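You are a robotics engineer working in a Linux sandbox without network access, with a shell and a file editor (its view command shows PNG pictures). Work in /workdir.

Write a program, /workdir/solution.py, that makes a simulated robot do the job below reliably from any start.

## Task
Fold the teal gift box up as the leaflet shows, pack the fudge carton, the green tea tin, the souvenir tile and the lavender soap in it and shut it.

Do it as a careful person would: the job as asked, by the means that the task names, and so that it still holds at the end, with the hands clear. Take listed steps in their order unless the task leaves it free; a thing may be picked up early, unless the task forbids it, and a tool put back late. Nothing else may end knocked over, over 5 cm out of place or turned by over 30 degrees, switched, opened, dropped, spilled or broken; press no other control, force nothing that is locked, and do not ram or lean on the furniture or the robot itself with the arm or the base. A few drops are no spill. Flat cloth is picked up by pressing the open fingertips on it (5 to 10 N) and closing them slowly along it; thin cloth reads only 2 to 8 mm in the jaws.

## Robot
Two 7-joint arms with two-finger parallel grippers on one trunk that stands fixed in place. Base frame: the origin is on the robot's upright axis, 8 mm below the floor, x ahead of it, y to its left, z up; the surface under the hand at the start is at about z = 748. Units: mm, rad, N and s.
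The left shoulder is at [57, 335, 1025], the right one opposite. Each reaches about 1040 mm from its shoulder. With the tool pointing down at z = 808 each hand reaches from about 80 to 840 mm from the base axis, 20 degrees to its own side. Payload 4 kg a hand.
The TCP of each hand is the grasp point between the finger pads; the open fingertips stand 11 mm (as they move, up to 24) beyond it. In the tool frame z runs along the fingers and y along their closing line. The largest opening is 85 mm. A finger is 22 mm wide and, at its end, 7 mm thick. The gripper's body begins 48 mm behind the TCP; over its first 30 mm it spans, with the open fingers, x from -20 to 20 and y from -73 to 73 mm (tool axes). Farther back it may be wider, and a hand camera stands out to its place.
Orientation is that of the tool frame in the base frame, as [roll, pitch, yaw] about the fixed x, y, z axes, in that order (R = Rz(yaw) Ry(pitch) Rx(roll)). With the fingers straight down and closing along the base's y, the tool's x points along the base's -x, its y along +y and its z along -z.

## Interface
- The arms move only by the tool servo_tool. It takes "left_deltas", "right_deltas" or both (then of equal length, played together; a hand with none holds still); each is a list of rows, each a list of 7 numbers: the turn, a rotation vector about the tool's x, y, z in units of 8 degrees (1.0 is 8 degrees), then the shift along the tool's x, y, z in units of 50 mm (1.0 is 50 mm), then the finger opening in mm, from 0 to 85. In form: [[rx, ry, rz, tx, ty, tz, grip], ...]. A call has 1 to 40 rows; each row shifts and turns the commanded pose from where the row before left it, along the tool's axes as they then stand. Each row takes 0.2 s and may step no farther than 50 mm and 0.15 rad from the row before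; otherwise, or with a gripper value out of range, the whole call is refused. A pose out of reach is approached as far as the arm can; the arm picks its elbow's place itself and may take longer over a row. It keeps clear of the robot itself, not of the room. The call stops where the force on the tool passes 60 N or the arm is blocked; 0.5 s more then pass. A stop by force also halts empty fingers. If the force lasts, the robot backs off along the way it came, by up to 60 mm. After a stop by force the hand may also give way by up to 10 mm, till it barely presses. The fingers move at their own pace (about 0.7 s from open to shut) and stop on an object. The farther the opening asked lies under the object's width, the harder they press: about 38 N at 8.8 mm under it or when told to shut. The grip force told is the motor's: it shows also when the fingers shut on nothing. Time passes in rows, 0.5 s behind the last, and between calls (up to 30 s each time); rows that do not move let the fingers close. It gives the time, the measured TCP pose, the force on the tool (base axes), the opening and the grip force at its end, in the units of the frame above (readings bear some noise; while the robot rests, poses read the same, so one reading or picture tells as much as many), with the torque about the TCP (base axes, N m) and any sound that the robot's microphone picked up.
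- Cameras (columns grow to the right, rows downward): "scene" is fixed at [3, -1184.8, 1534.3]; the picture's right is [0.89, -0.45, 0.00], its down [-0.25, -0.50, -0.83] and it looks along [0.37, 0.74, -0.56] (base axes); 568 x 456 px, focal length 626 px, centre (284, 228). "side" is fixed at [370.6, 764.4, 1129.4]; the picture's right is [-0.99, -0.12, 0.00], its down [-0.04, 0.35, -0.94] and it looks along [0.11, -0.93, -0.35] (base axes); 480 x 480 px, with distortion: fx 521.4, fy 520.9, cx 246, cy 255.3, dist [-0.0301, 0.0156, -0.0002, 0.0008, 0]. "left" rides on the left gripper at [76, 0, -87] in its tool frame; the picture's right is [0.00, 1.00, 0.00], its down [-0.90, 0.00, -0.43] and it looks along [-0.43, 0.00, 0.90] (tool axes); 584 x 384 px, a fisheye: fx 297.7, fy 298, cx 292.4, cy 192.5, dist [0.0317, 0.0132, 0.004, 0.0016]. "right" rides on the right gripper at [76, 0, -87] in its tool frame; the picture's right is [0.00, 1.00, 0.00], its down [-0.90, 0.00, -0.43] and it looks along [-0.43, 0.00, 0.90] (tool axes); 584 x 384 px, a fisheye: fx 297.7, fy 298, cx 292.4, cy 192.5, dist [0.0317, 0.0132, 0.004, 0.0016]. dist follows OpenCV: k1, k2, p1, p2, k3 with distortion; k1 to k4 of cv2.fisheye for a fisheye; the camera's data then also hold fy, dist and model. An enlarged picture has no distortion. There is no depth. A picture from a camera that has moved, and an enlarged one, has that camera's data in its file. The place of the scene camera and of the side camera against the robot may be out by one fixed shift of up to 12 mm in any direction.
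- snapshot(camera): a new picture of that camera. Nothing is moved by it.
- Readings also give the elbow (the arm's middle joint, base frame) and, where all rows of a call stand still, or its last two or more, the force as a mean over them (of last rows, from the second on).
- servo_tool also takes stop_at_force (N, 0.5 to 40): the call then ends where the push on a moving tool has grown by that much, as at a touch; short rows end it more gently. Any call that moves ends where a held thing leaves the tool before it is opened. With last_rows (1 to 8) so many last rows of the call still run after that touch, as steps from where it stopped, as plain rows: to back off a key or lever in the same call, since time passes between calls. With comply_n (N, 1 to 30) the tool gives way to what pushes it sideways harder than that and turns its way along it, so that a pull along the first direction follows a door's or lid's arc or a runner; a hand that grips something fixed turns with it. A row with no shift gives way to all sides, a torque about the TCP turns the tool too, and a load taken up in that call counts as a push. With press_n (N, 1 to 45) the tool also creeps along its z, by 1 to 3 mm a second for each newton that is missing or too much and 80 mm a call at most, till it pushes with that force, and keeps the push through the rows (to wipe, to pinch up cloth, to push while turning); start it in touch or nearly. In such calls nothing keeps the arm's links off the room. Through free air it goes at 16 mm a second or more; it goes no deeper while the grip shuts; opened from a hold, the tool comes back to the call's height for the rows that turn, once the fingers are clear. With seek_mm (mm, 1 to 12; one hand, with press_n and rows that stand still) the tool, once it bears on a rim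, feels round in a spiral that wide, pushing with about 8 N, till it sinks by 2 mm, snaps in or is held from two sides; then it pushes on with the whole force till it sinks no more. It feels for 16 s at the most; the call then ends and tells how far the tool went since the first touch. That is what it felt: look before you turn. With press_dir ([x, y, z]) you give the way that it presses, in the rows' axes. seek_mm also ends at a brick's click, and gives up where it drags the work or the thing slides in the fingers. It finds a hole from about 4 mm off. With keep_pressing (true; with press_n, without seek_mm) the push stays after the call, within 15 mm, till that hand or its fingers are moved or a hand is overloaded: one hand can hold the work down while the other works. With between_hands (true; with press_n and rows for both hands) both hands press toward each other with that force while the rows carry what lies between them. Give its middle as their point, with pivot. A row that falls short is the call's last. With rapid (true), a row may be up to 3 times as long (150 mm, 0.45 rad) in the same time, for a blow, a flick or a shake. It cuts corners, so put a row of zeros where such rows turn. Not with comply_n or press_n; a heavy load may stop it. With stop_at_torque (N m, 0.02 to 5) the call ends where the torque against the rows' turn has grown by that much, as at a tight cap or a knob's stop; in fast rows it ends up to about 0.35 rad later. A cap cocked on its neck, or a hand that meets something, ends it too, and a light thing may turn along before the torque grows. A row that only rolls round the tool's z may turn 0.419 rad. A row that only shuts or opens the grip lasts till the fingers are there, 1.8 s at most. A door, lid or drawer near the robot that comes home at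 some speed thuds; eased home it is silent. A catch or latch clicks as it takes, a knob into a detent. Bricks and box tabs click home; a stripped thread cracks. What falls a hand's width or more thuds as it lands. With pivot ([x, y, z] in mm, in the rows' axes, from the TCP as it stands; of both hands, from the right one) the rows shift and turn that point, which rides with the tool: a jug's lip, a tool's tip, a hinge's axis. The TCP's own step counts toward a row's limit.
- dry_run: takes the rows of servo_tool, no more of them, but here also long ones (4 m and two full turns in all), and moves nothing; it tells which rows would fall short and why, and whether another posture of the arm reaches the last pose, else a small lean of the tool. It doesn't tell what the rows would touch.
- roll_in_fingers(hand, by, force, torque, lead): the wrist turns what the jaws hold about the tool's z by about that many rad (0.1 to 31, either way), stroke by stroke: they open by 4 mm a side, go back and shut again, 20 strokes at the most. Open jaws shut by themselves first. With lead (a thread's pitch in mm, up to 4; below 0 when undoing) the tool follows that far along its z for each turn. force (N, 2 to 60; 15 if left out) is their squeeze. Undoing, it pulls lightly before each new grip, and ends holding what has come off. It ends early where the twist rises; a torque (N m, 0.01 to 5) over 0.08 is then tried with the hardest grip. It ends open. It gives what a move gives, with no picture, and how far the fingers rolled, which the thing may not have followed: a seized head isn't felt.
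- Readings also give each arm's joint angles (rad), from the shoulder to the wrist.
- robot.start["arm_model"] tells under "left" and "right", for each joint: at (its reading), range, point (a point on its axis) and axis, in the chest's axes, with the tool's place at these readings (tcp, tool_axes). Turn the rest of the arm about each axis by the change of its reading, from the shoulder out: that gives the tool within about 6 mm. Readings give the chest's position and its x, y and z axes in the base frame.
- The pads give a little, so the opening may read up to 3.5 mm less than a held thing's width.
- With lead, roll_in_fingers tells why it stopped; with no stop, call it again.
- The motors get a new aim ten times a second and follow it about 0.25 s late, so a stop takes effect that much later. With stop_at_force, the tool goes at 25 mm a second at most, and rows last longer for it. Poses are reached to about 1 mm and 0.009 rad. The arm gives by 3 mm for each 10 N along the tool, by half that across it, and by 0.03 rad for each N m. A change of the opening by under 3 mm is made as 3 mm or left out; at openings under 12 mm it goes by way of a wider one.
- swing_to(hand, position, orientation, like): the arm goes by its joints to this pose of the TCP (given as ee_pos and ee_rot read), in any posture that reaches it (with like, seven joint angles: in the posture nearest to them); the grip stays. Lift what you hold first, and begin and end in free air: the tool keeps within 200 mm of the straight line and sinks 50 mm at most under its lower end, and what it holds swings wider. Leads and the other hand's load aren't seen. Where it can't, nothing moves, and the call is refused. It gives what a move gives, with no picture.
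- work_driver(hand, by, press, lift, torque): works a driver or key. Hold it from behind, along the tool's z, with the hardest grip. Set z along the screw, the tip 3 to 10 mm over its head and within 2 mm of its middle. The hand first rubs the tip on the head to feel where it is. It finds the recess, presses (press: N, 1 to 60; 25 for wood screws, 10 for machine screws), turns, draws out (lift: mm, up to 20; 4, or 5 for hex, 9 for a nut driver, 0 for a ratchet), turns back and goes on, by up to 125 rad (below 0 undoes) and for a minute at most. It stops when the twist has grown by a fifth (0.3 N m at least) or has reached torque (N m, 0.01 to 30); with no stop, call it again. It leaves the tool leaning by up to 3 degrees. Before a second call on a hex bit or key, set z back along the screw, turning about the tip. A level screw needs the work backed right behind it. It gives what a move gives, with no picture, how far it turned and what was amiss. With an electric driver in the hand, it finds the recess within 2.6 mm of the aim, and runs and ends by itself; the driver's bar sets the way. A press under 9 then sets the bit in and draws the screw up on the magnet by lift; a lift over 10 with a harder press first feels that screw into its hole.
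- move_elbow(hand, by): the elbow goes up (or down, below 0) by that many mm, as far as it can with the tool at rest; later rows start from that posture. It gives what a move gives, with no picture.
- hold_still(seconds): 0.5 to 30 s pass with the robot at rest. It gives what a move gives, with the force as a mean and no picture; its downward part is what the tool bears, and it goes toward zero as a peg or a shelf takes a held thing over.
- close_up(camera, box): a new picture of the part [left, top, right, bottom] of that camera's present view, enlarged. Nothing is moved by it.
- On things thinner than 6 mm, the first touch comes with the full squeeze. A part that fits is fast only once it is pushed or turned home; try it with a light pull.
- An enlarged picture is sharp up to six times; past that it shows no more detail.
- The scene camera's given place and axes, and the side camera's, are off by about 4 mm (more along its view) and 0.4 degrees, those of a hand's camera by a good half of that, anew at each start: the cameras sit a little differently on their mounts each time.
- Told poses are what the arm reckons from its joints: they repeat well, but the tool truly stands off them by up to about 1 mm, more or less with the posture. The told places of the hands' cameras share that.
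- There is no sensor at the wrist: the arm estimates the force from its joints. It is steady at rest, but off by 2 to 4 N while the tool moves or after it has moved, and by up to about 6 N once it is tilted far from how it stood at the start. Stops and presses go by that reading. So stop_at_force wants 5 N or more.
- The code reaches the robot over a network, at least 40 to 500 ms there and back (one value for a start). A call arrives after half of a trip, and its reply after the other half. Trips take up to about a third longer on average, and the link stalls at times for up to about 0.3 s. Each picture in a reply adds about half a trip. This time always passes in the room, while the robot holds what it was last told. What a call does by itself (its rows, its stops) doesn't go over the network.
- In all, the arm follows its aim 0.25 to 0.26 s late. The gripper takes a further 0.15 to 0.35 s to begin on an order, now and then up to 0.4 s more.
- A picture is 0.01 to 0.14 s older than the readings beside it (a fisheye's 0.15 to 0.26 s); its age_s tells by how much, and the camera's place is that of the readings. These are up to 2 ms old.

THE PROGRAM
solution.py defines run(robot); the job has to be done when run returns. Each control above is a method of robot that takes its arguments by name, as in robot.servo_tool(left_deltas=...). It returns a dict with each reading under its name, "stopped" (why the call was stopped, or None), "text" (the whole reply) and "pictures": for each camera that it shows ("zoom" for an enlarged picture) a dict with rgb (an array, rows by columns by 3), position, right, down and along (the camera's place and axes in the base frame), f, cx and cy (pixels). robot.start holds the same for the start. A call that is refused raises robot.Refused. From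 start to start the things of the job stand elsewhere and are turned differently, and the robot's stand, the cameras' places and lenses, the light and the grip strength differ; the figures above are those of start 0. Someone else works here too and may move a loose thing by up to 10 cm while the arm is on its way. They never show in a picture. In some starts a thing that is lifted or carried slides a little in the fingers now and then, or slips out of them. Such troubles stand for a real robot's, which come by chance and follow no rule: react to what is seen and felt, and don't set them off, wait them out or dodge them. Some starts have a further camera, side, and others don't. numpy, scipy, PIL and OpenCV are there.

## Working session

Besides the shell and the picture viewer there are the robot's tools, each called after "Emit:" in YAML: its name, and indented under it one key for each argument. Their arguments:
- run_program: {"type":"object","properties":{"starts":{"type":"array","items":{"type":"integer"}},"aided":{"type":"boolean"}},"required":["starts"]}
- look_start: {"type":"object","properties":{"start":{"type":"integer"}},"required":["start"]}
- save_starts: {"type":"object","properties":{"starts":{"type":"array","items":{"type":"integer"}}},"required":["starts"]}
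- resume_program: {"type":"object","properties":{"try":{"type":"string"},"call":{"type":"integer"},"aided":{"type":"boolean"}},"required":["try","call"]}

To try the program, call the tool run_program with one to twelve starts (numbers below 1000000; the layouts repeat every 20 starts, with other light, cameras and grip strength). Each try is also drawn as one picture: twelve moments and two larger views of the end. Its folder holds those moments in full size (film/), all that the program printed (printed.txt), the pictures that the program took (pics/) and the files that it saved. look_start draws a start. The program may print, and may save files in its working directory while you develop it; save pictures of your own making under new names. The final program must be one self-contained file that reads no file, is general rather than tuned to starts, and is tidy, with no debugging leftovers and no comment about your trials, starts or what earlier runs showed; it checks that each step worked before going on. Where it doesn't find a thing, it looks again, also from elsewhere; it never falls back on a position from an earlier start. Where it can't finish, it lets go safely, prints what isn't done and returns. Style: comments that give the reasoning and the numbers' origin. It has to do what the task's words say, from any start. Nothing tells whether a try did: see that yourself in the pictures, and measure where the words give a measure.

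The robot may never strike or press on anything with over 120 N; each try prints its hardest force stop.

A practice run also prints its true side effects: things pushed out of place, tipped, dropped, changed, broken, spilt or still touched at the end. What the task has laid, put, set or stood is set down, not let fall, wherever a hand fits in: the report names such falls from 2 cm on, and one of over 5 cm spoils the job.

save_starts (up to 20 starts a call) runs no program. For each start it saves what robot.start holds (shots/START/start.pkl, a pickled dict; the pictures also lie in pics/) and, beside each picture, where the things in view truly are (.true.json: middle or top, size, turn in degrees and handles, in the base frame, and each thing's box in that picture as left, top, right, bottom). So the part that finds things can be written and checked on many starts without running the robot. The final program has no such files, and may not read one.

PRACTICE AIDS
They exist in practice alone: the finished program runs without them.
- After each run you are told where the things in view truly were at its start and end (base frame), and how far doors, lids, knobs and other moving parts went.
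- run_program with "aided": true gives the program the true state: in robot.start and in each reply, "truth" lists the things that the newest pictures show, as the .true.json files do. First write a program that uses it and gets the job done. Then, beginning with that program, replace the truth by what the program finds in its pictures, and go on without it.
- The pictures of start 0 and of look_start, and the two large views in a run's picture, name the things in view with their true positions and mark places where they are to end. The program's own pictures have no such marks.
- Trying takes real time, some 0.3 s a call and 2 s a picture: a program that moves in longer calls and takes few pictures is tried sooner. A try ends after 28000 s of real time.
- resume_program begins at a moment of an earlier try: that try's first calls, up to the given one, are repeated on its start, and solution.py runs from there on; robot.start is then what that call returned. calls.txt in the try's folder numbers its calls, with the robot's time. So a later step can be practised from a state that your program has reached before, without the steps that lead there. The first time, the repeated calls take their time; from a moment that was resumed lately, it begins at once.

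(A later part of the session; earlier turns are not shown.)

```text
truly, parts that move: teal gift box right front ear turns from 90 (shut) to 0 (open) degrees: -0 at the start, -33.3 to 148 on the way, 89.6 at the end; teal gift box right lid wing turns from 90 (shut) to 0 (open) degrees: 0 at the start, 0 to 161.1 on the way, 94.9 at the end; teal gift box inner wall turns from 90 (shut) to 0 (open) degrees: -0 at the start, -3.5 to 108.9 on the way, 95.6 at the end; teal gift box wall top turns from 90 (shut) to 0 (open) degrees: -0 at the start, -0 to 98.2 on the way, 83.6 at the end; teal gift box lid flap turns from 90 (shut) to 0 (open) degrees: 0 at the start, -1.3 to 111 on the way, 85.9 at the end; teal gift box front wall turns from 90 (shut) to 0 (open) degrees: -0 at the start, -0 to 90.5 on the way, 89.5 at the end; teal gift box lid turns from 90 (shut) to 0 (open) degrees: 0 at the start, -1.2 to 93.9 on the way, 93.9 at the end; teal gift box right side turns from 90 (shut) to 0 (open) degrees: 0 at the start, -4.3 to 148.1 on the way, 89.6 at the end

start 103: the program ran to its end; ended at 569 s after 245 calls; force stops 0; side effects: none; picture: runs/030_start103/film.png
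truly, at the start (base frame, mm): teal gift box middle [525.0, 57.0, 734.0], turned -164.0 degrees; fudge carton middle [444.0, 395.0, 743.0], turned 136.0 degrees; teal gift box inside top [526.0, 55.0, 736.0], turned -164.0 degrees; green tea tin middle [581.0, 445.0, 743.0], turned 94.0 degrees; souvenir tile middle [621.0, 338.0, 741.0], turned -40.0 degrees; lavender soap middle [590.0, -438.0, 743.0], turned 111.0 degrees; teal gift box right back ear middle [443.0, -85.0, 734.0], turned to 0.0 degrees (shut 90.0, open 0.0); teal gift box right lid wing middle [486.0, -192.0, 734.0], turned to 0.0 degrees (shut 90.0, open 0.0); teal gift box back wall middle [558.0, -53.0, 734.0], turned to -0.0 degrees (shut 90.0, open 0.0); teal gift box right side middle [411.0, 23.0, 734.0], turned to 0.0 degrees (shut 90.0, open 0.0); teal gift box inner wall middle [476.0, 225.0, 734.0], turned to -0.0 degrees (shut 90.0, open 0.0); teal gift box lid middle [589.0, -158.0, 734.0], turned to 0.0 degrees (shut 90.0, open 0.0); teal gift box wall top middle [484.0, 196.0, 734.0], turned to -0.0 degrees (shut 90.0, open 0.0); teal gift box front wall middle [493.0, 166.0, 734.0], turned to -0.0 degrees (shut 90.0, open 0.0); teal gift box left front ear middle [608.0, 198.0, 734.0], turned to -0.0 degrees (shut 90.0, open 0.0); teal gift box left back ear middle [671.0, -18.0, 734.0], turned to 0.0 degrees (shut 90.0, open 0.0)
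truly, at the end (base frame, mm): teal gift box middle [481.0, 75.0, 734.0], turned 180.0 degrees; fudge carton middle [444.0, 100.0, 746.0], turned 90.0 degrees; teal gift box inside top [481.0, 73.0, 736.0], turned 180.0 degrees; green tea tin middle [513.0, 109.0, 746.0], turned 29.0 degrees; souvenir tile middle [447.0, 26.0, 744.0], turned -90.0 degrees; lavender soap middle [516.0, 40.0, 746.0], turned 90.0 degrees; teal gift box wall top middle [481.0, 158.0, 790.0], turned to 81.3 degrees (shut 90.0, open 0.0); teal gift box right front ear middle [419.0, 158.0, 762.0], turned to 89.6 degrees (shut 90.0, open 0.0); teal gift box front wall middle [481.0, 162.0, 762.0], turned to 89.6 degrees (shut 90.0, open 0.0); teal gift box inner wall middle [481.0, 154.0, 763.0], turned to 97.9 degrees (shut 90.0, open 0.0); teal gift box lid flap middle [481.0, 150.0, 762.0], turned to 86.2 degrees (shut 90.0, open 0.0); teal gift box left front ear middle [544.0, 158.0, 762.0], turned to 89.6 degrees (shut 90.0, open 0.0); teal gift box lid middle [481.0, 68.0, 787.0], turned to 93.6 degrees (shut 90.0, open 0.0); teal gift box right lid wing middle [396.0, 71.0, 766.0], turned to 94.7 degrees (shut 90.0, open 0.0); teal gift box right side middle [389.0, 75.0, 762.0], turned to 89.5 degrees (shut 90.0, open 0.0); teal gift box left lid wing middle [566.0, 70.0, 766.0], turned to 94.1 degrees (shut 90.0, open 0.0)
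truly, parts that move: teal gift box right back ear turns from 90 (shut) to 0 (open) degrees: 0 at the start, -29.3 to 144 on the way, 89.8 at the end; teal gift box right lid wing turns from 90 (shut) to 0 (open) degrees: 0 at the start, 0 to 160.8 on the way, 94.7 at the end; teal gift box back wall turns from 90 (shut) to 0 (open) degrees: -0 at the start, -0 to 90.5 on the way, 87.8 at the end; teal gift box right side turns from 90 (shut) to 0 (open) degrees: 0 at the start, 0 to 147.3 on the way, 89.5 at the end; teal gift box inner wall turns from 90 (shut) to 0 (open) degrees: -0 at the start, -3.6 to 107.2 on the way, 97.9 at the end; teal gift box lid turns from 90 (shut) to 0 (open) degrees: 0 at the start, -1.1 to 93.6 on the way, 93.6 at the end; teal gift box wall top turns from 90 (shut) to 0 (open) degrees: -0 at the start, -0 to 98.3 on the way, 81.3 at the end; teal gift box front wall turns from 90 (shut) to 0 (open) degrees: -0 at the start, -0 to 90.5 on the way, 89.6 at the end

start 106: the program ran to its end; ended at 577 s after 255 calls; force stops 0; side effects: none; picture: runs/030_start106/film.png
truly, at the start (base frame, mm): teal gift box middle [518.0, 81.0, 742.0], turned 167.0 degrees; fudge carton middle [579.0, 422.0, 751.0], turned 13.0 degrees; teal gift box inside top [517.0, 80.0, 744.0], turned 167.0 degrees; green tea tin middle [487.0, 356.0, 751.0], turned 79.0 degrees; souvenir tile middle [329.0, 357.0, 749.0], turned -107.0 degrees; lavender soap middle [502.0, -327.0, 751.0], turned -103.0 degrees; teal gift box right back ear middle [377.0, -2.0, 742.0], turned to 0.0 degrees (shut 90.0, open 0.0); teal gift box right lid wing middle [362.0, -116.0, 742.0], turned to 0.0 degrees (shut 90.0, open 0.0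); teal gift box inner wall middle [556.0, 253.0, 742.0], turned to -0.0 degrees (shut 90.0, open 0.0); teal gift box back wall middle [492.0, -30.0, 742.0], turned to -0.0 degrees (shut 90.0, open 0.0); teal gift box lid middle [468.0, -136.0, 742.0], turned to 0.0 degrees (shut 90.0, open 0.0); teal gift box right side middle [401.0, 108.0, 742.0], turned to 0.0 degrees (shut 90.0, open 0.0); teal gift box wall top middle [550.0, 223.0, 742.0], turned to -0.0 degrees (shut 90.0, open 0.0); teal gift box right front ear middle [426.0, 217.0, 742.0], turned to -0.0 degrees (shut 90.0, open 0.0); teal gift box front wall middle [543.0, 193.0, 742.0], turned to -0.0 degrees (shut 90.0, open 0.0); teal gift box lid flap middle [445.0, -238.0, 742.0], turned to 0.0 degrees (shut 90.0, open 0.0)
truly, at the end (base frame, mm): teal gift box middle [473.0, 63.0, 742.0], turned -180.0 degrees; fudge carton middle [437.0, 84.0, 754.0], turned -90.0 degrees; teal gift box inside top [473.0, 61.0, 744.0], turned -180.0 degrees; green tea tin middle [506.0, 95.0, 754.0], turned 15.0 degrees; souvenir tile middle [440.0, 12.0, 752.0], turned -180.0 degrees; lavender soap middle [508.0, 28.0, 754.0], turned -89.0 degrees; teal gift box wall top middle [472.0, 147.0, 798.0], turned to 84.3 degrees (shut 90.0, open 0.0); teal gift box front wall middle [472.0, 150.0, 770.0], turned to 89.5 degrees (shut 90.0, open 0.0); teal gift box right front ear middle [410.0, 146.0, 770.0], turned to 89.6 degrees (shut 90.0, open 0.0); teal gift box inner wall middle [472.0, 143.0, 771.0], turned to 94.9 degrees (shut 90.0, open 0.0); teal gift box lid flap middle [472.0, 138.0, 770.0], turned to 86.1 degrees (shut 90.0, open 0.0); teal gift box left front ear middle [535.0, 147.0, 770.0], turned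 to 89.6 degrees (shut 90.0, open 0.0); teal gift box lid middle [473.0, 56.0, 795.0], turned to 93.7 degrees (shut 90.0, open 0.0); teal gift box right side middle [381.0, 62.0, 770.0], turned to 89.5 degrees (shut 90.0, open 0.0); teal gift box right lid wing middle [387.0, 58.0, 774.0], turned to 92.7 degrees (shut 90.0, open 0.0); teal gift box left lid wing middle [558.0, 60.0, 774.0], turned to 93.8 degrees (shut 90.0, open 0.0)
truly, parts that move: teal gift box right back ear turns from 90 (shut) to 0 (open) degrees: 0 at the start, -27.9 to 144.7 on the way, 89.5 at the end; teal gift box right lid wing turns from 90 (shut) to 0 (open) degrees: 0 at the start, 0 to 157.4 on the way, 92.7 at the end; teal gift box inner wall turns from 90 (shut) to 0 (open) degrees: -0 at the start, -3.5 to 109.2 on the way, 94.9 at the end; teal gift box back wall turns from 90 (shut) to 0 (open) degrees: -0 at the start, -0.2 to 90.5 on the way, 87.8 at the end; teal gift box lid turns from 90 (shut) to 0 (open) degrees: 0 at the start, -1.2 to 93.8 on the way, 93.7 at the end; teal gift box right side turns from 90 (shut) to 0 (open) degrees: 0 at the start, 0 to 146.7 on the way, 89.5 at the end; teal gift box wall top turns from 90 (shut) to 0 (open) degrees: -0 at the start, -0 to 97.5 on the way, 84.3 at the end; teal gift box right front ear turns from 90 (shut) to 0 (open) degrees: -0 at the start, -27.9 to 144.3 on the way, 89.6 at the end

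start 108: the program ran to its end; ended at 726 s after 293 calls; force stops 0; side effects: none; picture: runs/030_start108/film.png
truly, at the start (base frame, mm): teal gift box middle [562.0, 52.0, 734.0], turned 170.0 degrees; fudge carton middle [326.0, 248.0, 742.0], turned -56.0 degrees; teal gift box inside top [562.0, 50.0, 735.0], turned 170.0 degrees; green tea tin middle [354.0, 110.0, 743.0], turned 2.0 degrees; souvenir tile middle [294.0, 410.0, 740.0], turned 109.0 degrees; lavender soap middle [329.0, -335.0, 742.0], turned -46.0 degrees; teal gift box back wall middle [542.0, -61.0, 734.0], turned to -0.0 degrees (shut 90.0, open 0.0); teal gift box lid middle [522.0, -168.0, 734.0], turned to 0.0 degrees (shut 90.0, open 0.0); teal gift box right back ear middle [425.0, -38.0, 734.0], turned to 0.0 degrees (shut 90.0, open 0.0); teal gift box left back ear middle [659.0, -80.0, 734.0], turned to 0.0 degrees (shut 90.0, open 0.0); teal gift box right lid wing middle [415.0, -153.0, 734.0], turned to 0.0 degrees (shut 90.0, open 0.0); teal gift box left lid wing middle [629.0, -191.0, 734.0], turned to 0.0 degrees (shut 90.0, open 0.0); teal gift box right side middle [445.0, 73.0, 734.0], turned to 0.0 degrees (shut 90.0, open 0.0); teal gift box left side middle [679.0, 31.0, 734.0], turned to 0.0 degrees (shut 90.0, open 0.0); teal gift box lid flap middle [504.0, -271.0, 734.0], turned to 0.0 degrees (shut 90.0, open 0.0); teal gift box right front ear middle [464.0, 183.0, 734.0], turned to -0.0 degrees (shut 90.0, open 0.0)
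truly, at the end (base frame, mm): teal gift box middle [492.0, 86.0, 734.0], turned -179.0 degrees; fudge carton middle [454.0, 108.0, 745.0], turned -90.0 degrees; teal gift box inside top [492.0, 84.0, 735.0], turned -179.0 degrees; green tea tin middle [524.0, 120.0, 746.0], turned -60.0 degrees; souvenir tile middle [459.0, 37.0, 743.0], turned 1.0 degrees; lavender soap middle [526.0, 52.0, 745.0], turned 91.0 degrees; teal gift box wall top middle [491.0, 169.0, 789.0], turned to 82.6 degrees (shut 90.0, open 0.0); teal gift box right front ear middle [428.0, 168.0, 762.0], turned to 89.6 degrees (shut 90.0, open 0.0); teal gift box front wall middle [491.0, 172.0, 762.0], turned to 89.5 degrees (shut 90.0, open 0.0); teal gift box inner wall middle [491.0, 165.0, 763.0], turned to 96.6 degrees (shut 90.0, open 0.0); teal gift box lid flap middle [491.0, 161.0, 762.0], turned to 86.2 degrees (shut 90.0, open 0.0); teal gift box left front ear middle [553.0, 170.0, 762.0], turned to 89.6 degrees (shut 90.0, open 0.0); teal gift box lid middle [492.0, 79.0, 787.0], turned to 93.6 degrees (shut 90.0, open 0.0); teal gift box right lid wing middle [407.0, 81.0, 765.0], turned to 95.2 degrees (shut 90.0, open 0.0); teal gift box right side middle [400.0, 85.0, 762.0], turned to 89.5 degrees (shut 90.0, open 0.0); teal gift box left lid wing middle [576.0, 82.0, 765.0], turned to 97.6 degrees (shut 90.0, open 0.0)
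truly, parts that move: teal gift box back wall turns from 90 (shut) to 0 (open) degrees: -0 at the start, -0.1 to 90.5 on the way, 87.8 at the end; teal gift box lid turns from 90 (shut) to 0 (open) degrees: 0 at the start, -1.2 to 93.7 on the way, 93.6 at the end; teal gift box right back ear turns from 90 (shut) to 0 (open) degrees: 0 at the start, -27.9 to 145.1 on the way, 89.5 at the end; teal gift box left back ear turns from 90 (shut) to 0 (open) degrees: 0 at the start, -27.9 to 144 on the way, 89.5 at the end; teal gift box right lid wing turns from 90 (shut) to 0 (open) degrees: 0 at the start, 0 to 160.7 on the way, 95.2 at the end; teal gift box left lid wing turns from 90 (shut) to 0 (open) degrees: 0 at the start, 0 to 165 on the way, 97.6 at the end; teal gift box right side turns from 90 (shut) to 0 (open) degrees: 0 at the start, 0 to 146.8 on the way, 89.5 at the end; teal gift box left side turns from 90 (shut) to 0 (open) degrees: 0 at the start, 0 to 146.9 on the way, 89.5 at the end

start 109: the program ran to its end; ended at 657 s after 255 calls; force stops 0; side effects: none; picture: runs/030_start109/film.png
truly, at the start (base frame, mm): teal gift box middle [638.0, 119.0, 744.0], turned 170.0 degrees; fudge carton middle [517.0, 436.0, 752.0], turned -65.0 degrees; teal gift box inside top [638.0, 118.0, 745.0], turned 170.0 degrees; green tea tin middle [655.0, 425.0, 753.0], turned 34.0 degrees; souvenir tile middle [815.0, 270.0, 750.0], turned 108.0 degrees; lavender soap middle [576.0, -307.0, 752.0], turned -3.0 degrees; teal gift box right front ear middle [542.0, 252.0, 744.0], turned to -0.0 degrees (shut 90.0, open 0.0); teal gift box right lid wing middle [491.0, -84.0, 744.0], turned to 0.0 degrees (shut 90.0, open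 0.0); teal gift box inner wall middle [670.0, 292.0, 744.0], turned to -0.0 degrees (shut 90.0, open 0.0); teal gift box wall top middle [665.0, 262.0, 744.0], turned to -0.0 degrees (shut 90.0, open 0.0); teal gift box front wall middle [659.0, 232.0, 744.0], turned to -0.0 degrees (shut 90.0, open 0.0); teal gift box right back ear middle [501.0, 30.0, 744.0], turned to 0.0 degrees (shut 90.0, open 0.0); teal gift box right side middle [521.0, 141.0, 744.0], turned to 0.0 degrees (shut 90.0, open 0.0); teal gift box lid middle [598.0, -100.0, 744.0], turned to 0.0 degrees (shut 90.0, open 0.0); teal gift box lid flap middle [579.0, -203.0, 744.0], turned to 0.0 degrees (shut 90.0, open 0.0); teal gift box back wall middle [618.0, 7.0, 744.0], turned to -0.0 degrees (shut 90.0, open 0.0)
truly, at the end (base frame, mm): teal gift box middle [507.0, 121.0, 744.0], turned -176.0 degrees; fudge carton middle [468.0, 141.0, 755.0], turned -86.0 degrees; teal gift box inside top [507.0, 120.0, 745.0], turned -176.0 degrees; green tea tin middle [537.0, 155.0, 756.0], turned -27.0 degrees; souvenir tile middle [476.0, 70.0, 753.0], turned 4.0 degrees; lavender soap middle [546.0, 85.0, 755.0], turned 94.0 degrees; teal gift box wall top middle [501.0, 205.0, 799.0], turned to 82.9 degrees (shut 90.0, open 0.0); teal gift box right front ear middle [439.0, 201.0, 771.0], turned to 89.6 degrees (shut 90.0, open 0.0); teal gift box front wall middle [501.0, 208.0, 771.0], turned to 89.5 degrees (shut 90.0, open 0.0); teal gift box inner wall middle [502.0, 201.0, 772.0], turned to 96.3 degrees (shut 90.0, open 0.0); teal gift box lid flap middle [502.0, 196.0, 771.0], turned to 86.2 degrees (shut 90.0, open 0.0); teal gift box left front ear middle [564.0, 208.0, 771.0], turned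 to 89.6 degrees (shut 90.0, open 0.0); teal gift box lid middle [507.0, 114.0, 797.0], turned to 93.6 degrees (shut 90.0, open 0.0); teal gift box right lid wing middle [423.0, 112.0, 775.0], turned to 96.7 degrees (shut 90.0, open 0.0); teal gift box right side middle [415.0, 116.0, 771.0], turned to 89.5 degrees (shut 90.0, open 0.0); teal gift box left lid wing middle [591.0, 122.0, 775.0], turned to 96.9 degrees (shut 90.0, open 0.0)
truly, parts that move: teal gift box right front ear turns from 90 (shut) to 0 (open) degrees: -0 at the start, -27.9 to 147.3 on the way, 89.6 at the end; teal gift box right lid wing turns from 90 (shut) to 0 (open) degrees: 0 at the start, 0 to 163.3 on the way, 96.7 at the end; teal gift box inner wall turns from 90 (shut) to 0 (open) degrees: -0 at the start, -3.6 to 108.7 on the way, 96.3 at the end; teal gift box wall top turns from 90 (shut) to 0 (open) degrees: -0 at the start, -0 to 98.3 on the way, 82.9 at the end; teal gift box front wall turns from 90 (shut) to 0 (open) degrees: -0 at the start, -0 to 90.5 on the way, 89.5 at the end; teal gift box right back ear turns from 90 (shut) to 0 (open) degrees: 0 at the start, -27.9 to 145.2 on the way, 89.5 at the end; teal gift box right side turns from 90 (shut) to 0 (open) degrees: 0 at the start, -1.7 to 146.8 on the way, 89.5 at the end; teal gift box lid turns from 90 (shut) to 0 (open) degrees: 0 at the start, -1.2 to 93.6 on the way, 93.6 at the end

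start 113: the program ran to its end; ended at 587 s after 256 calls; force stops 0; side effects: none; picture: runs/030_start113/film.png
truly, at the start (base frame, mm): teal gift box middle [528.0, 107.0, 740.0], turned -151.0 degrees; fudge carton middle [534.0, 494.0, 749.0], turned 170.0 degrees; teal gift box inside top [529.0, 105.0, 742.0], turned -151.0 degrees; green tea tin middle [624.0, 361.0, 749.0], turned -37.0 degrees; souvenir tile middle [386.0, 372.0, 747.0], turned 112.0 degrees; lavender soap middle [490.0, -253.0, 749.0], turned 162.0 degrees; teal gift box right side middle [424.0, 49.0, 740.0], turned to 0.0 degrees (shut 90.0, open 0.0); teal gift box right back ear middle [479.0, -49.0, 740.0], turned to 0.0 degrees (shut 90.0, open 0.0); teal gift box right front ear middle [370.0, 148.0, 740.0], turned to -0.0 degrees (shut 90.0, open 0.0); teal gift box inner wall middle [443.0, 260.0, 740.0], turned to -0.0 degrees (shut 90.0, open 0.0); teal gift box left front ear middle [578.0, 263.0, 740.0], turned to -0.0 degrees (shut 90.0, open 0.0); teal gift box wall top middle [458.0, 234.0, 740.0], turned to -0.0 degrees (shut 90.0, open 0.0); teal gift box right lid wing middle [543.0, -144.0, 740.0], turned to 0.0 degrees (shut 90.0, open 0.0); teal gift box back wall middle [584.0, 7.0, 740.0], turned to -0.0 degrees (shut 90.0, open 0.0); teal gift box front wall middle [473.0, 207.0, 740.0], turned to -0.0 degrees (shut 90.0, open 0.0); teal gift box lid middle [636.0, -89.0, 740.0], turned to 0.0 degrees (shut 90.0, open 0.0)
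truly, at the end (base frame, mm): teal gift box middle [465.0, 54.0, 740.0], turned 179.0 degrees; fudge carton middle [428.0, 79.0, 752.0], turned 89.0 degrees; teal gift box inside top [465.0, 52.0, 742.0], turned 179.0 degrees; green tea tin middle [498.0, 89.0, 752.0], turned -125.0 degrees; souvenir tile middle [431.0, 4.0, 750.0], turned 89.0 degrees; lavender soap middle [501.0, 20.0, 752.0], turned -90.0 degrees; teal gift box wall top middle [467.0, 137.0, 796.0], turned to 84.0 degrees (shut 90.0, open 0.0); teal gift box front wall middle [467.0, 141.0, 768.0], turned to 89.5 degrees (shut 90.0, open 0.0); teal gift box right front ear middle [404.0, 138.0, 768.0], turned to 89.6 degrees (shut 90.0, open 0.0); teal gift box inner wall middle [467.0, 134.0, 769.0], turned to 95.2 degrees (shut 90.0, open 0.0); teal gift box lid flap middle [466.0, 129.0, 768.0], turned to 86.0 degrees (shut 90.0, open 0.0); teal gift box left front ear middle [529.0, 136.0, 768.0], turned to 89.6 degrees (shut 90.0, open 0.0); teal gift box lid middle [465.0, 47.0, 793.0], turned to 93.8 degrees (shut 90.0, open 0.0); teal gift box right side middle [373.0, 56.0, 768.0], turned to 89.6 degrees (shut 90.0, open 0.0); teal gift box right lid wing middle [380.0, 51.0, 772.0], turned to 94.2 degrees (shut 90.0, open 0.0); teal gift box back wall middle [464.0, -34.0, 768.0], turned to 87.8 degrees (shut 90.0, open 0.0)
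truly, parts that move: teal gift box right side turns from 90 (shut) to 0 (open) degrees: 0 at the start, 0 to 148.2 on the way, 89.6 at the end; teal gift box right back ear turns from 90 (shut) to 0 (open) degrees: 0 at the start, -33.6 to 145.6 on the way, 89.5 at the end; teal gift box right front ear turns from 90 (shut) to 0 (open) degrees: -0 at the start, -33.6 to 144.6 on the way, 89.6 at the end; teal gift box inner wall turns from 90 (shut) to 0 (open) degrees: -0 at the start, -3.7 to 104.1 on the way, 95.2 at the end; teal gift box left front ear turns from 90 (shut) to 0 (open) degrees: -0 at the start, -32.6 to 144.6 on the way, 89.6 at the end; teal gift box wall top turns from 90 (shut) to 0 (open) degrees: -0 at the start, -0 to 98.3 on the way, 84 at the end; teal gift box right lid wing turns from 90 (shut) to 0 (open) degrees: 0 at the start, 0 to 159.7 on the way, 94.2 at the end; teal gift box back wall turns from 90 (shut) to 0 (open) degrees: -0 at the start, -0 to 90.5 on the way, 87.8 at the end

start 115: the program ran to its end; ended at 61 s after 30 calls; force stops 0; side effects: none; picture: runs/030_start115/film.png
truly, at the start (base frame, mm): teal gift box middle [399.0, 256.0, 740.0], turned 170.0 degrees; fudge carton middle [590.0, 486.0, 749.0], turned 94.0 degrees; teal gift box inside top [398.0, 254.0, 742.0], turned 170.0 degrees; green tea tin middle [632.0, 257.0, 749.0], turned -122.0 degrees; souvenir tile middle [479.0, 566.0, 747.0], turned -71.0 degrees; lavender soap middle [495.0, -94.0, 749.0], turned -24.0 degrees; teal gift box inner wall middle [430.0, 428.0, 740.0], turned to -0.0 degrees (shut 90.0, open 0.0); teal gift box wall top middle [424.0, 399.0, 740.0], turned to -0.0 degrees (shut 90.0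, open 0.0); teal gift box lid middle [359.0, 36.0, 740.0], turned to -0.0 degrees (shut 90.0, open 0.0); teal gift box left front ear middle [536.0, 345.0, 740.0], turned to -0.0 degrees (shut 90.0, open 0.0); teal gift box front wall middle [419.0, 368.0, 740.0], turned to -0.0 degrees (shut 90.0, open 0.0); teal gift box left lid wing middle [465.0, 13.0, 740.0], turned to 0.0 degrees (shut 90.0, open 0.0); teal gift box back wall middle [378.0, 143.0, 740.0], turned to -0.0 degrees (shut 90.0, open 0.0); teal gift box lid flap middle [340.0, -67.0, 740.0], turned to 0.0 degrees (shut 90.0, open 0.0); teal gift box right lid wing middle [252.0, 52.0, 740.0], turned to 0.0 degrees (shut 90.0, open 0.0); teal gift box left back ear middle [496.0, 124.0, 740.0], turned to 0.0 degrees (shut 90.0, open 0.0)
truly, at the end (base frame, mm): teal gift box middle [399.0, 256.0, 740.0], turned 170.0 degrees; fudge carton middle [590.0, 486.0, 749.0], turned 94.0 degrees; teal gift box inside top [398.0, 254.0, 742.0], turned 170.0 degrees; green tea tin middle [632.0, 257.0, 749.0], turned -122.0 degrees; souvenir tile middle [479.0, 566.0, 747.0], turned -71.0 degrees; lavender soap middle [684.0, -155.0, 749.0], turned -25.0 degrees; teal gift box left front ear middle [536.0, 345.0, 740.0], turned to -0.0 degrees (shut 90.0, open 0.0); teal gift box right lid wing middle [252.0, 52.0, 740.0], turned to 0.0 degrees (shut 90.0, open 0.0); teal gift box lid flap middle [340.0, -67.0, 740.0], turned to 0.0 degrees (shut 90.0, open 0.0); teal gift box wall top middle [424.0, 399.0, 740.0], turned to -0.0 degrees (shut 90.0, open 0.0); teal gift box inner wall middle [430.0, 428.0, 740.0], turned to -0.0 degrees (shut 90.0, open 0.0); teal gift box front wall middle [419.0, 368.0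, 740.0], turned to -0.0 degrees (shut 90.0, open 0.0); teal gift box lid middle [359.0, 36.0, 740.0], turned to -0.0 degrees (shut 90.0, open 0.0); teal gift box left side middle [516.0, 234.0, 740.0], turned to -0.0 degrees (shut 90.0, open 0.0); teal gift box right back ear middle [262.0, 166.0, 740.0], turned to 0.0 degrees (shut 90.0, open 0.0); teal gift box left lid wing middle [465.0, 13.0, 740.0], turned to 0.0 degrees (shut 90.0, open 0.0)
truly, parts that move: teal gift box inner wall turns from 90 (shut) to 0 (open) degrees: -0 at the start, -0 to -0 on the way, -0 at the end; teal gift box wall top turns from 90 (shut) to 0 (open) degrees: -0 at the start, -0 to -0 on the way, -0 at the end; teal gift box lid turns from 90 (shut) to 0 (open) degrees: -0 at the start, -0 to -0 on the way, -0 at the end; teal gift box left front ear turns from 90 (shut) to 0 (open) degrees: -0 at the start, -0 to -0 on the way, -0 at the end; teal gift box front wall turns from 90 (shut) to 0 (open) degrees: -0 at the start, -0 to -0 on the way, -0 at the end; teal gift box left lid wing turns from 90 (shut) to 0 (open) degrees: 0 at the start, 0 to 0 on the way, 0 at the end; teal gift box back wall turns from 90 (shut) to 0 (open) degrees: -0 at the start, -0 to -0 on the way, -0 at the end; teal gift box lid flap turns from 90 (shut) to 0 (open) degrees: 0 at the start, 0 to 0 on the way, 0 at the end

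start 116: the program ran to its end; ended at 668 s after 273 calls; force stops 0; side effects: none; picture: runs/030_start116/film.png
truly, at the start (base frame, mm): teal gift box middle [632.0, 53.0, 743.0], turned 145.0 degrees; fudge carton middle [523.0, 370.0, 751.0], turned 115.0 degrees; teal gift box inside top [631.0, 51.0, 744.0], turned 145.0 degrees; green tea tin middle [504.0, 247.0, 752.0], turned 10.0 degrees; souvenir tile middle [622.0, 278.0, 749.0], turned -1.0 degrees; lavender soap middle [493.0, -404.0, 751.0], turned -145.0 degrees; teal gift box lid middle [506.0, -131.0, 743.0], turned to 0.0 degrees (shut 90.0, open 0.0); teal gift box back wall middle [567.0, -42.0, 743.0], turned to -0.0 degrees (shut 90.0, open 0.0); teal gift box left lid wing middle [593.0, -196.0, 743.0], turned to 0.0 degrees (shut 90.0, open 0.0); teal gift box right lid wing middle [414.0, -73.0, 743.0], turned to 0.0 degrees (shut 90.0, open 0.0); teal gift box left back ear middle [666.0, -108.0, 743.0], turned to 0.0 degrees (shut 90.0, open 0.0); teal gift box lid flap middle [447.0, -217.0, 743.0], turned to 0.0 degrees (shut 90.0, open 0.0); teal gift box right back ear middle [470.0, 27.0, 743.0], turned to 0.0 degrees (shut 90.0, open 0.0); teal gift box right front ear middle [598.0, 213.0, 743.0], turned to -0.0 degrees (shut 90.0, open 0.0); teal gift box left side middle [730.0, -15.0, 743.0], turned to -0.0 degrees (shut 90.0, open 0.0); teal gift box right side middle [534.0, 120.0, 743.0], turned to 0.0 degrees (shut 90.0, open 0.0)
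truly, at the end (base frame, mm): teal gift box middle [520.0, 77.0, 743.0], turned -172.0 degrees; fudge carton middle [479.0, 95.0, 754.0], turned 98.0 degrees; teal gift box inside top [520.0, 75.0, 744.0], turned -172.0 degrees; green tea tin middle [546.0, 115.0, 755.0], turned -37.0 degrees; souvenir tile middle [493.0, 25.0, 752.0], turned -82.0 degrees; lavender soap middle [560.0, 49.0, 754.0], turned -82.0 degrees; teal gift box wall top middle [508.0, 159.0, 798.0], turned to 84.0 degrees (shut 90.0, open 0.0); teal gift box right front ear middle [447.0, 151.0, 770.0], turned to 89.6 degrees (shut 90.0, open 0.0); teal gift box front wall middle [508.0, 163.0, 770.0], turned to 89.5 degrees (shut 90.0, open 0.0); teal gift box inner wall middle [509.0, 156.0, 771.0], turned to 95.2 degrees (shut 90.0, open 0.0); teal gift box lid flap middle [510.0, 151.0, 771.0], turned to 86.3 degrees (shut 90.0, open 0.0); teal gift box left front ear middle [570.0, 168.0, 770.0], turned to 89.6 degrees (shut 90.0, open 0.0); teal gift box lid middle [521.0, 70.0, 796.0], turned to 93.5 degrees (shut 90.0, open 0.0); teal gift box right lid wing middle [436.0, 61.0, 774.0], turned to 94.4 degrees (shut 90.0, open 0.0); teal gift box right side middle [429.0, 64.0, 770.0], turned to 89.5 degrees (shut 90.0, open 0.0); teal gift box left lid wing middle [605.0, 85.0, 774.0], turned to 94.6 degrees (shut 90.0, open 0.0)
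truly, parts that move: teal gift box lid turns from 90 (shut) to 0 (open) degrees: 0 at the start, -1.2 to 93.5 on the way, 93.5 at the end; teal gift box back wall turns from 90 (shut) to 0 (open) degrees: -0 at the start, -0.1 to 90.5 on the way, 87.8 at the end; teal gift box left lid wing turns from 90 (shut) to 0 (open) degrees: 0 at the start, 0 to 160.4 on the way, 94.6 at the end; teal gift box right lid wing turns from 90 (shut) to 0 (open) degrees: 0 at the start, 0 to 160.1 on the way, 94.4 at the end; teal gift box left back ear turns from 90 (shut) to 0 (open) degrees: 0 at the start, -27.9 to 146.1 on the way, 89.6 at the end; teal gift box lid flap turns from 90 (shut) to 0 (open) degrees: 0 at the start, -1 to 113.5 on the way, 86.3 at the end; teal gift box right back ear turns from 90 (shut) to 0 (open) degrees: 0 at the start, -30.6 to 143 on the way, 89.6 at the end; teal gift box right front ear turns from 90 (shut) to 0 (open) degrees: -0 at the start, -30.7 to 144.6 on the way, 89.6 at the end

start 118: the program ran to its end; ended at 597 s after 257 calls; force stops 0; side effects: none; picture: runs/030_start118/film.png
truly, at the start (base frame, mm): teal gift box middle [386.0, 95.0, 743.0], turned -174.0 degrees; fudge carton middle [380.0, 390.0, 751.0], turned 46.0 degrees; teal gift box inside top [386.0, 94.0, 744.0], turned -174.0 degrees; green tea tin middle [701.0, 274.0, 752.0], turned 19.0 degrees; souvenir tile middle [500.0, 375.0, 749.0], turned -131.0 degrees; lavender soap middle [566.0, -347.0, 751.0], turned 133.0 degrees; teal gift box back wall middle [398.0, -18.0, 743.0], turned to -0.0 degrees (shut 90.0, open 0.0); teal gift box right back ear middle [279.0, -29.0, 743.0], turned to 0.0 degrees (shut 90.0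, open 0.0); teal gift box lid middle [409.0, -127.0, 743.0], turned to 0.0 degrees (shut 90.0, open 0.0); teal gift box left back ear middle [516.0, -4.0, 743.0], turned to 0.0 degrees (shut 90.0, open 0.0); teal gift box right lid wing middle [302.0, -141.0, 743.0], turned to 0.0 degrees (shut 90.0, open 0.0); teal gift box right side middle [267.0, 83.0, 743.0], turned to -0.0 degrees (shut 90.0, open 0.0); teal gift box left lid wing middle [517.0, -119.0, 743.0], turned to 0.0 degrees (shut 90.0, open 0.0); teal gift box left side middle [505.0, 108.0, 743.0], turned to 0.0 degrees (shut 90.0, open 0.0); teal gift box lid flap middle [420.0, -231.0, 743.0], turned to 0.0 degrees (shut 90.0, open 0.0); teal gift box front wall middle [374.0, 209.0, 743.0], turned to -0.0 degrees (shut 90.0, open 0.0)
truly, at the end (base frame, mm): teal gift box middle [484.0, 74.0, 743.0], turned -180.0 degrees; fudge carton middle [447.0, 96.0, 754.0], turned -90.0 degrees; teal gift box inside top [484.0, 72.0, 744.0], turned -180.0 degrees; green tea tin middle [517.0, 106.0, 755.0], turned 165.0 degrees; souvenir tile middle [452.0, 24.0, 752.0], turned -180.0 degrees; lavender soap middle [521.0, 39.0, 754.0], turned -89.0 degrees; teal gift box wall top middle [483.0, 158.0, 798.0], turned to 83.6 degrees (shut 90.0, open 0.0); teal gift box right front ear middle [421.0, 157.0, 771.0], turned to 89.6 degrees (shut 90.0, open 0.0); teal gift box front wall middle [483.0, 161.0, 770.0], turned to 89.5 degrees (shut 90.0, open 0.0); teal gift box inner wall middle [483.0, 154.0, 771.0], turned to 95.6 degrees (shut 90.0, open 0.0); teal gift box lid flap middle [483.0, 150.0, 771.0], turned to 86.8 degrees (shut 90.0, open 0.0); teal gift box left front ear middle [546.0, 158.0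, 771.0], turned to 89.6 degrees (shut 90.0, open 0.0); teal gift box lid middle [484.0, 68.0, 796.0], turned to 93.1 degrees (shut 90.0, open 0.0); teal gift box right lid wing middle [399.0, 70.0, 774.0], turned to 95.1 degrees (shut 90.0, open 0.0); teal gift box right side middle [392.0, 74.0, 770.0], turned to 89.5 degrees (shut 90.0, open 0.0); teal gift box left lid wing middle [569.0, 71.0, 774.0], turned to 95.1 degrees (shut 90.0, open 0.0)
truly, parts that move: teal gift box back wall turns from 90 (shut) to 0 (open) degrees: -0 at the start, -0 to 90.5 on the way, 88.4 at the end; teal gift box right back ear turns from 90 (shut) to 0 (open) degrees: 0 at the start, -31.3 to 145.3 on the way, 89.5 at the end; teal gift box lid turns from 90 (shut) to 0 (open) degrees: 0 at the start, -1.1 to 93.1 on the way, 93.1 at the end; teal gift box left back ear turns from 90 (shut) to 0 (open) degrees: 0 at the start, -27.9 to 144.4 on the way, 89.5 at the end; teal gift box right lid wing turns from 90 (shut) to 0 (open) degrees: 0 at the start, 0 to 160.9 on the way, 95.1 at the end; teal gift box right side turns from 90 (shut) to 0 (open) degrees: -0 at the start, -0 to 147.7 on the way, 89.5 at the end; teal gift box left lid wing turns from 90 (shut) to 0 (open) degrees: 0 at the start, 0 to 161.4 on the way, 95.1 at the end; teal gift box left side turns from 90 (shut) to 0 (open) degrees: 0 at the start, 0 to 146.8 on the way, 89.5 at the end

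start 119: the program ran to its end; ended at 570 s after 258 calls; force stops 0; side effects: none; picture: runs/030_start119/film.png
truly, at the start (base frame, mm): teal gift box middle [664.0, -197.0, 743.0], turned 15.0 degrees; fudge carton middle [478.0, 366.0, 751.0], turned -177.0 degrees; teal gift box inside top [663.0, -196.0, 744.0], turned 15.0 degrees; green tea tin middle [769.0, 171.0, 752.0], turned -55.0 degrees; souvenir tile middle [743.0, 292.0, 749.0], turned -56.0 degrees; lavender soap middle [486.0, -446.0, 751.0], turned -77.0 degrees; teal gift box left side middle [549.0, -229.0, 743.0], turned to 0.0 degrees (shut 90.0, open 0.0); teal gift box left back ear middle [519.0, -121.0, 743.0], turned to 0.0 degrees (shut 90.0, open 0.0); teal gift box lid flap middle [576.0, 118.0, 743.0], turned to 0.0 degrees (shut 90.0, open 0.0); teal gift box left front ear middle [579.0, -338.0, 743.0], turned to -0.0 degrees (shut 90.0, open 0.0); teal gift box back wall middle [633.0, -87.0, 743.0], turned to -0.0 degrees (shut 90.0, open 0.0); teal gift box front wall middle [694.0, -308.0, 743.0], turned to -0.0 degrees (shut 90.0, open 0.0); teal gift box left lid wing middle [499.0, -8.0, 743.0], turned to 0.0 degrees (shut 90.0, open 0.0); teal gift box lid middle [604.0, 18.0, 743.0], turned to 0.0 degrees (shut 90.0, open 0.0); teal gift box wall top middle [702.0, -337.0, 743.0], turned to -0.0 degrees (shut 90.0, open 0.0); teal gift box inner wall middle [710.0, -367.0, 743.0], turned to -0.0 degrees (shut 90.0, open 0.0)
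truly, at the end (base frame, mm): teal gift box middle [493.0, -83.0, 743.0], turned 1.0 degrees; fudge carton middle [455.0, -106.0, 754.0], turned 91.0 degrees; teal gift box inside top [493.0, -81.0, 744.0], turned 1.0 degrees; green tea tin middle [524.0, -116.0, 755.0], turned -104.0 degrees; souvenir tile middle [458.0, -34.0, 752.0], turned -89.0 degrees; lavender soap middle [530.0, -50.0, 754.0], turned -90.0 degrees; teal gift box wall top middle [494.0, -167.0, 798.0], turned to 82.9 degrees (shut 90.0, open 0.0); teal gift box left front ear middle [431.0, -167.0, 771.0], turned to 89.6 degrees (shut 90.0, open 0.0); teal gift box front wall middle [494.0, -170.0, 771.0], turned to 89.5 degrees (shut 90.0, open 0.0); teal gift box inner wall middle [494.0, -163.0, 772.0], turned to 96.3 degrees (shut 90.0, open 0.0); teal gift box lid flap middle [493.0, -159.0, 771.0], turned to 86.9 degrees (shut 90.0, open 0.0); teal gift box right front ear middle [556.0, -166.0, 771.0], turned to 89.6 degrees (shut 90.0, open 0.0); teal gift box lid middle [493.0, -77.0, 796.0], turned to 93.0 degrees (shut 90.0, open 0.0); teal gift box left lid wing middle [407.0, -81.0, 774.0], turned to 93.2 degrees (shut 90.0, open 0.0); teal gift box left side middle [401.0, -84.0, 771.0], turned to 89.5 degrees (shut 90.0, open 0.0); teal gift box right lid wing middle [577.0, -79.0, 774.0], turned to 95.9 degrees (shut 90.0, open 0.0)
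truly, parts that move: teal gift box left side turns from 90 (shut) to 0 (open) degrees: 0 at the start, -0.6 to 148.8 on the way, 89.5 at the end; teal gift box left back ear turns from 90 (shut) to 0 (open) degrees: 0 at the start, -36.1 to 145.4 on the way, 89.5 at the end; teal gift box lid flap turns from 90 (shut) to 0 (open) degrees: 0 at the start, -1.3 to 109.9 on the way, 86.9 at the end; teal gift box left front ear turns from 90 (shut) to 0 (open) degrees: -0 at the start, -36.2 to 144.2 on the way, 89.6 at the end; teal gift box back wall turns from 90 (shut) to 0 (open) degrees: -0 at the start, -0.2 to 90.5 on the way, 88.6 at the end; teal gift box front wall turns from 90 (shut) to 0 (open) degrees: -0 at the start, -0 to 90.5 on the way, 89.5 at the end; teal gift box left lid wing turns from 90 (shut) to 0 (open) degrees: 0 at the start, 0 to 158.2 on the way, 93.2 at the end; teal gift box lid turns from 90 (shut) to 0 (open) degrees: 0 at the start, -1.1 to 93 on the way, 93 at the end
```

```bash
cd /workdir && cp -r src src_030 && wc -l src/* && ls runs | tail -20
```

```text
  154 src/a_model.py
  289 src/b_vision.py
  153 src/c_arms.py
   84 src/d_table.py
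  429 src/e_job.py
  217 src/f_pack.py
 1326 total
028_start4
028_start5
029_start10
029_start11
029_start12
029_start14
029_start4
029_start5
030_start100
030_start101
030_start102
030_start103
030_start106
030_start108
030_start109
030_start113
030_start115
030_start116
030_start118
030_start119
```

```bash
cd /workdir && cat runs/030_start115/log.txt | cut -c1-220 | tail -80; cat runs/030_start115/printed.txt | tail
```

```text
== STEP 0 finding the blank and the gifts after call 0 t=0
  FIT #8 survey:754 n=434 x=399.7 y=254.3 h=-100.0 z=736.5 true(1,-2,3 0.0°)  [ 0.6 -1.9  0.6  0.1 -0.5 -0.1] [ 2.6 -0.5 -1.9 -0.1 -0.1 -0. ]
  SEE fudge carton r380 0.51 [ 339.7 -280.3  736.5] true [250.3 766.3   2.5]
  SEE fudge carton r380 0.85 [590.5 485.2 736.5] true [-0.5  0.8  2.5]
  SEE green tea tin r380 0.63 [633.1 255.6 736.5] true [-1.1  1.4  2.5]
  SEE green tea tin r380 0.80 [633.7 256.  736.5] true [-1.7  1.   2.5]
  SEE souvenir tile r380 0.98 [478.7 565.5 736.5] true [0.3 0.5 2.5]
  SEE lavender soap r380 0.96 [495.6 -94.1 736.5] true [-0.6  0.1  2.5]
== STEP 1 laying the blank ready after call 8 t=24
#9 31s stand_by:1192 l -8,-129,300 g-1,0,0 F0,0,1 w85.2/0 | true(1,-2,3 0.0°)
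#10 33s take:1154 r -155,327,137 g0,1,0 F0,0,2 w85.2/0 | true(1,-2,3 0.0°)
  SEE lavender soap r130 0.95 [495.6 -93.9 736.5] true [-0.6 -0.1  2.5]
#12 36s take:1159 r -155,325,47 g0,-1,0 F0,1,1 w85.2/0 | true(1,-2,3 0.0°)
  SEE lavender soap r30 0.93 [495.5 -94.1 736.5] true [-0.5  0.1  2.5]
#14 38s take:1164 r -155,327,40 g0,1,0 F0,1,1 w60.0/0 | true(1,-2,3 0.0°)
#15 39s take:1165 r -155,326,10 g0,0,0 F0,1,1 w60.0/0 | true(1,-2,3 0.0°)
#16 42s take:1166 r -155,326,7 g0,0,0 F0,1,2 w44.0/21 | true(1,-2,3 0.0°)
#17 44s set_aside:1205 r -352,353,39 g0,0,0 F-1,2,0 w44.0/21 | true(1,-2,3 0.0°)
#18 45s set_down:1183 r -352,353,33 g0,0,0 F0,1,1 w44.0/21 | true(1,-2,3 0.0°)
#19 47s set_down:1184 r -353,353,7 g0,0,1 F0,1,2 w44.0/21 | true(1,-2,3 0.0°)
#20 49s set_down:1185 r -353,353,7 g0,0,0 F0,0,1 w51.1/0 | true(1,-2,3 0.0°)
#21 50s set_down:1186 r -352,353,98 g0,0,0 F0,1,1 w51.1/0 | true(1,-2,3 0.0°)
#22 54s measure_blank:795 l 28,-70,155 g0,0,0 F0,1,1 w85.2/0 r 28,199,156 g0,-1,0 F0,2,0 w85.2/0 | true(1,-2,3 0.0°)
  FIT #24 measure_blank:800 n=284 x=399.8 y=255.0 h=-100.1 true(1,-1,3 0.1°) 
#25 57s slide:817 l -105,-155,61 g0,0,1 F0,2,1 w0.0/18 r 98,317,60 g0,0,0 F-1,2,0 w0.0/18 | true(1,-1,3 0.1°)
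#26 58s slide:818 l -105,-155,15 g0,0,1 F2,0,1 w0.0/18 r 98,317,15 g0,0,1 F-1,2,1 w0.0/18 | true(1,-1,3 0.1°)
#27 60s slide:820 l -106,-155,3 g-1,0,10 F6,1,22 w0.0/18 r 98,317,-7 g0,0,0 F0,2,2 w0.0/18 | true(1,-1,3 0.1°)
FAILED laying the blank ready the table is not at the height that the cameras gave
 [-0.07, 0.763, 0.089, 1.761, -0.106, 0.62, 0.394] [0.97, 0.639, -0.028, 2.196, 0.051, 0.305, -1.216]
```

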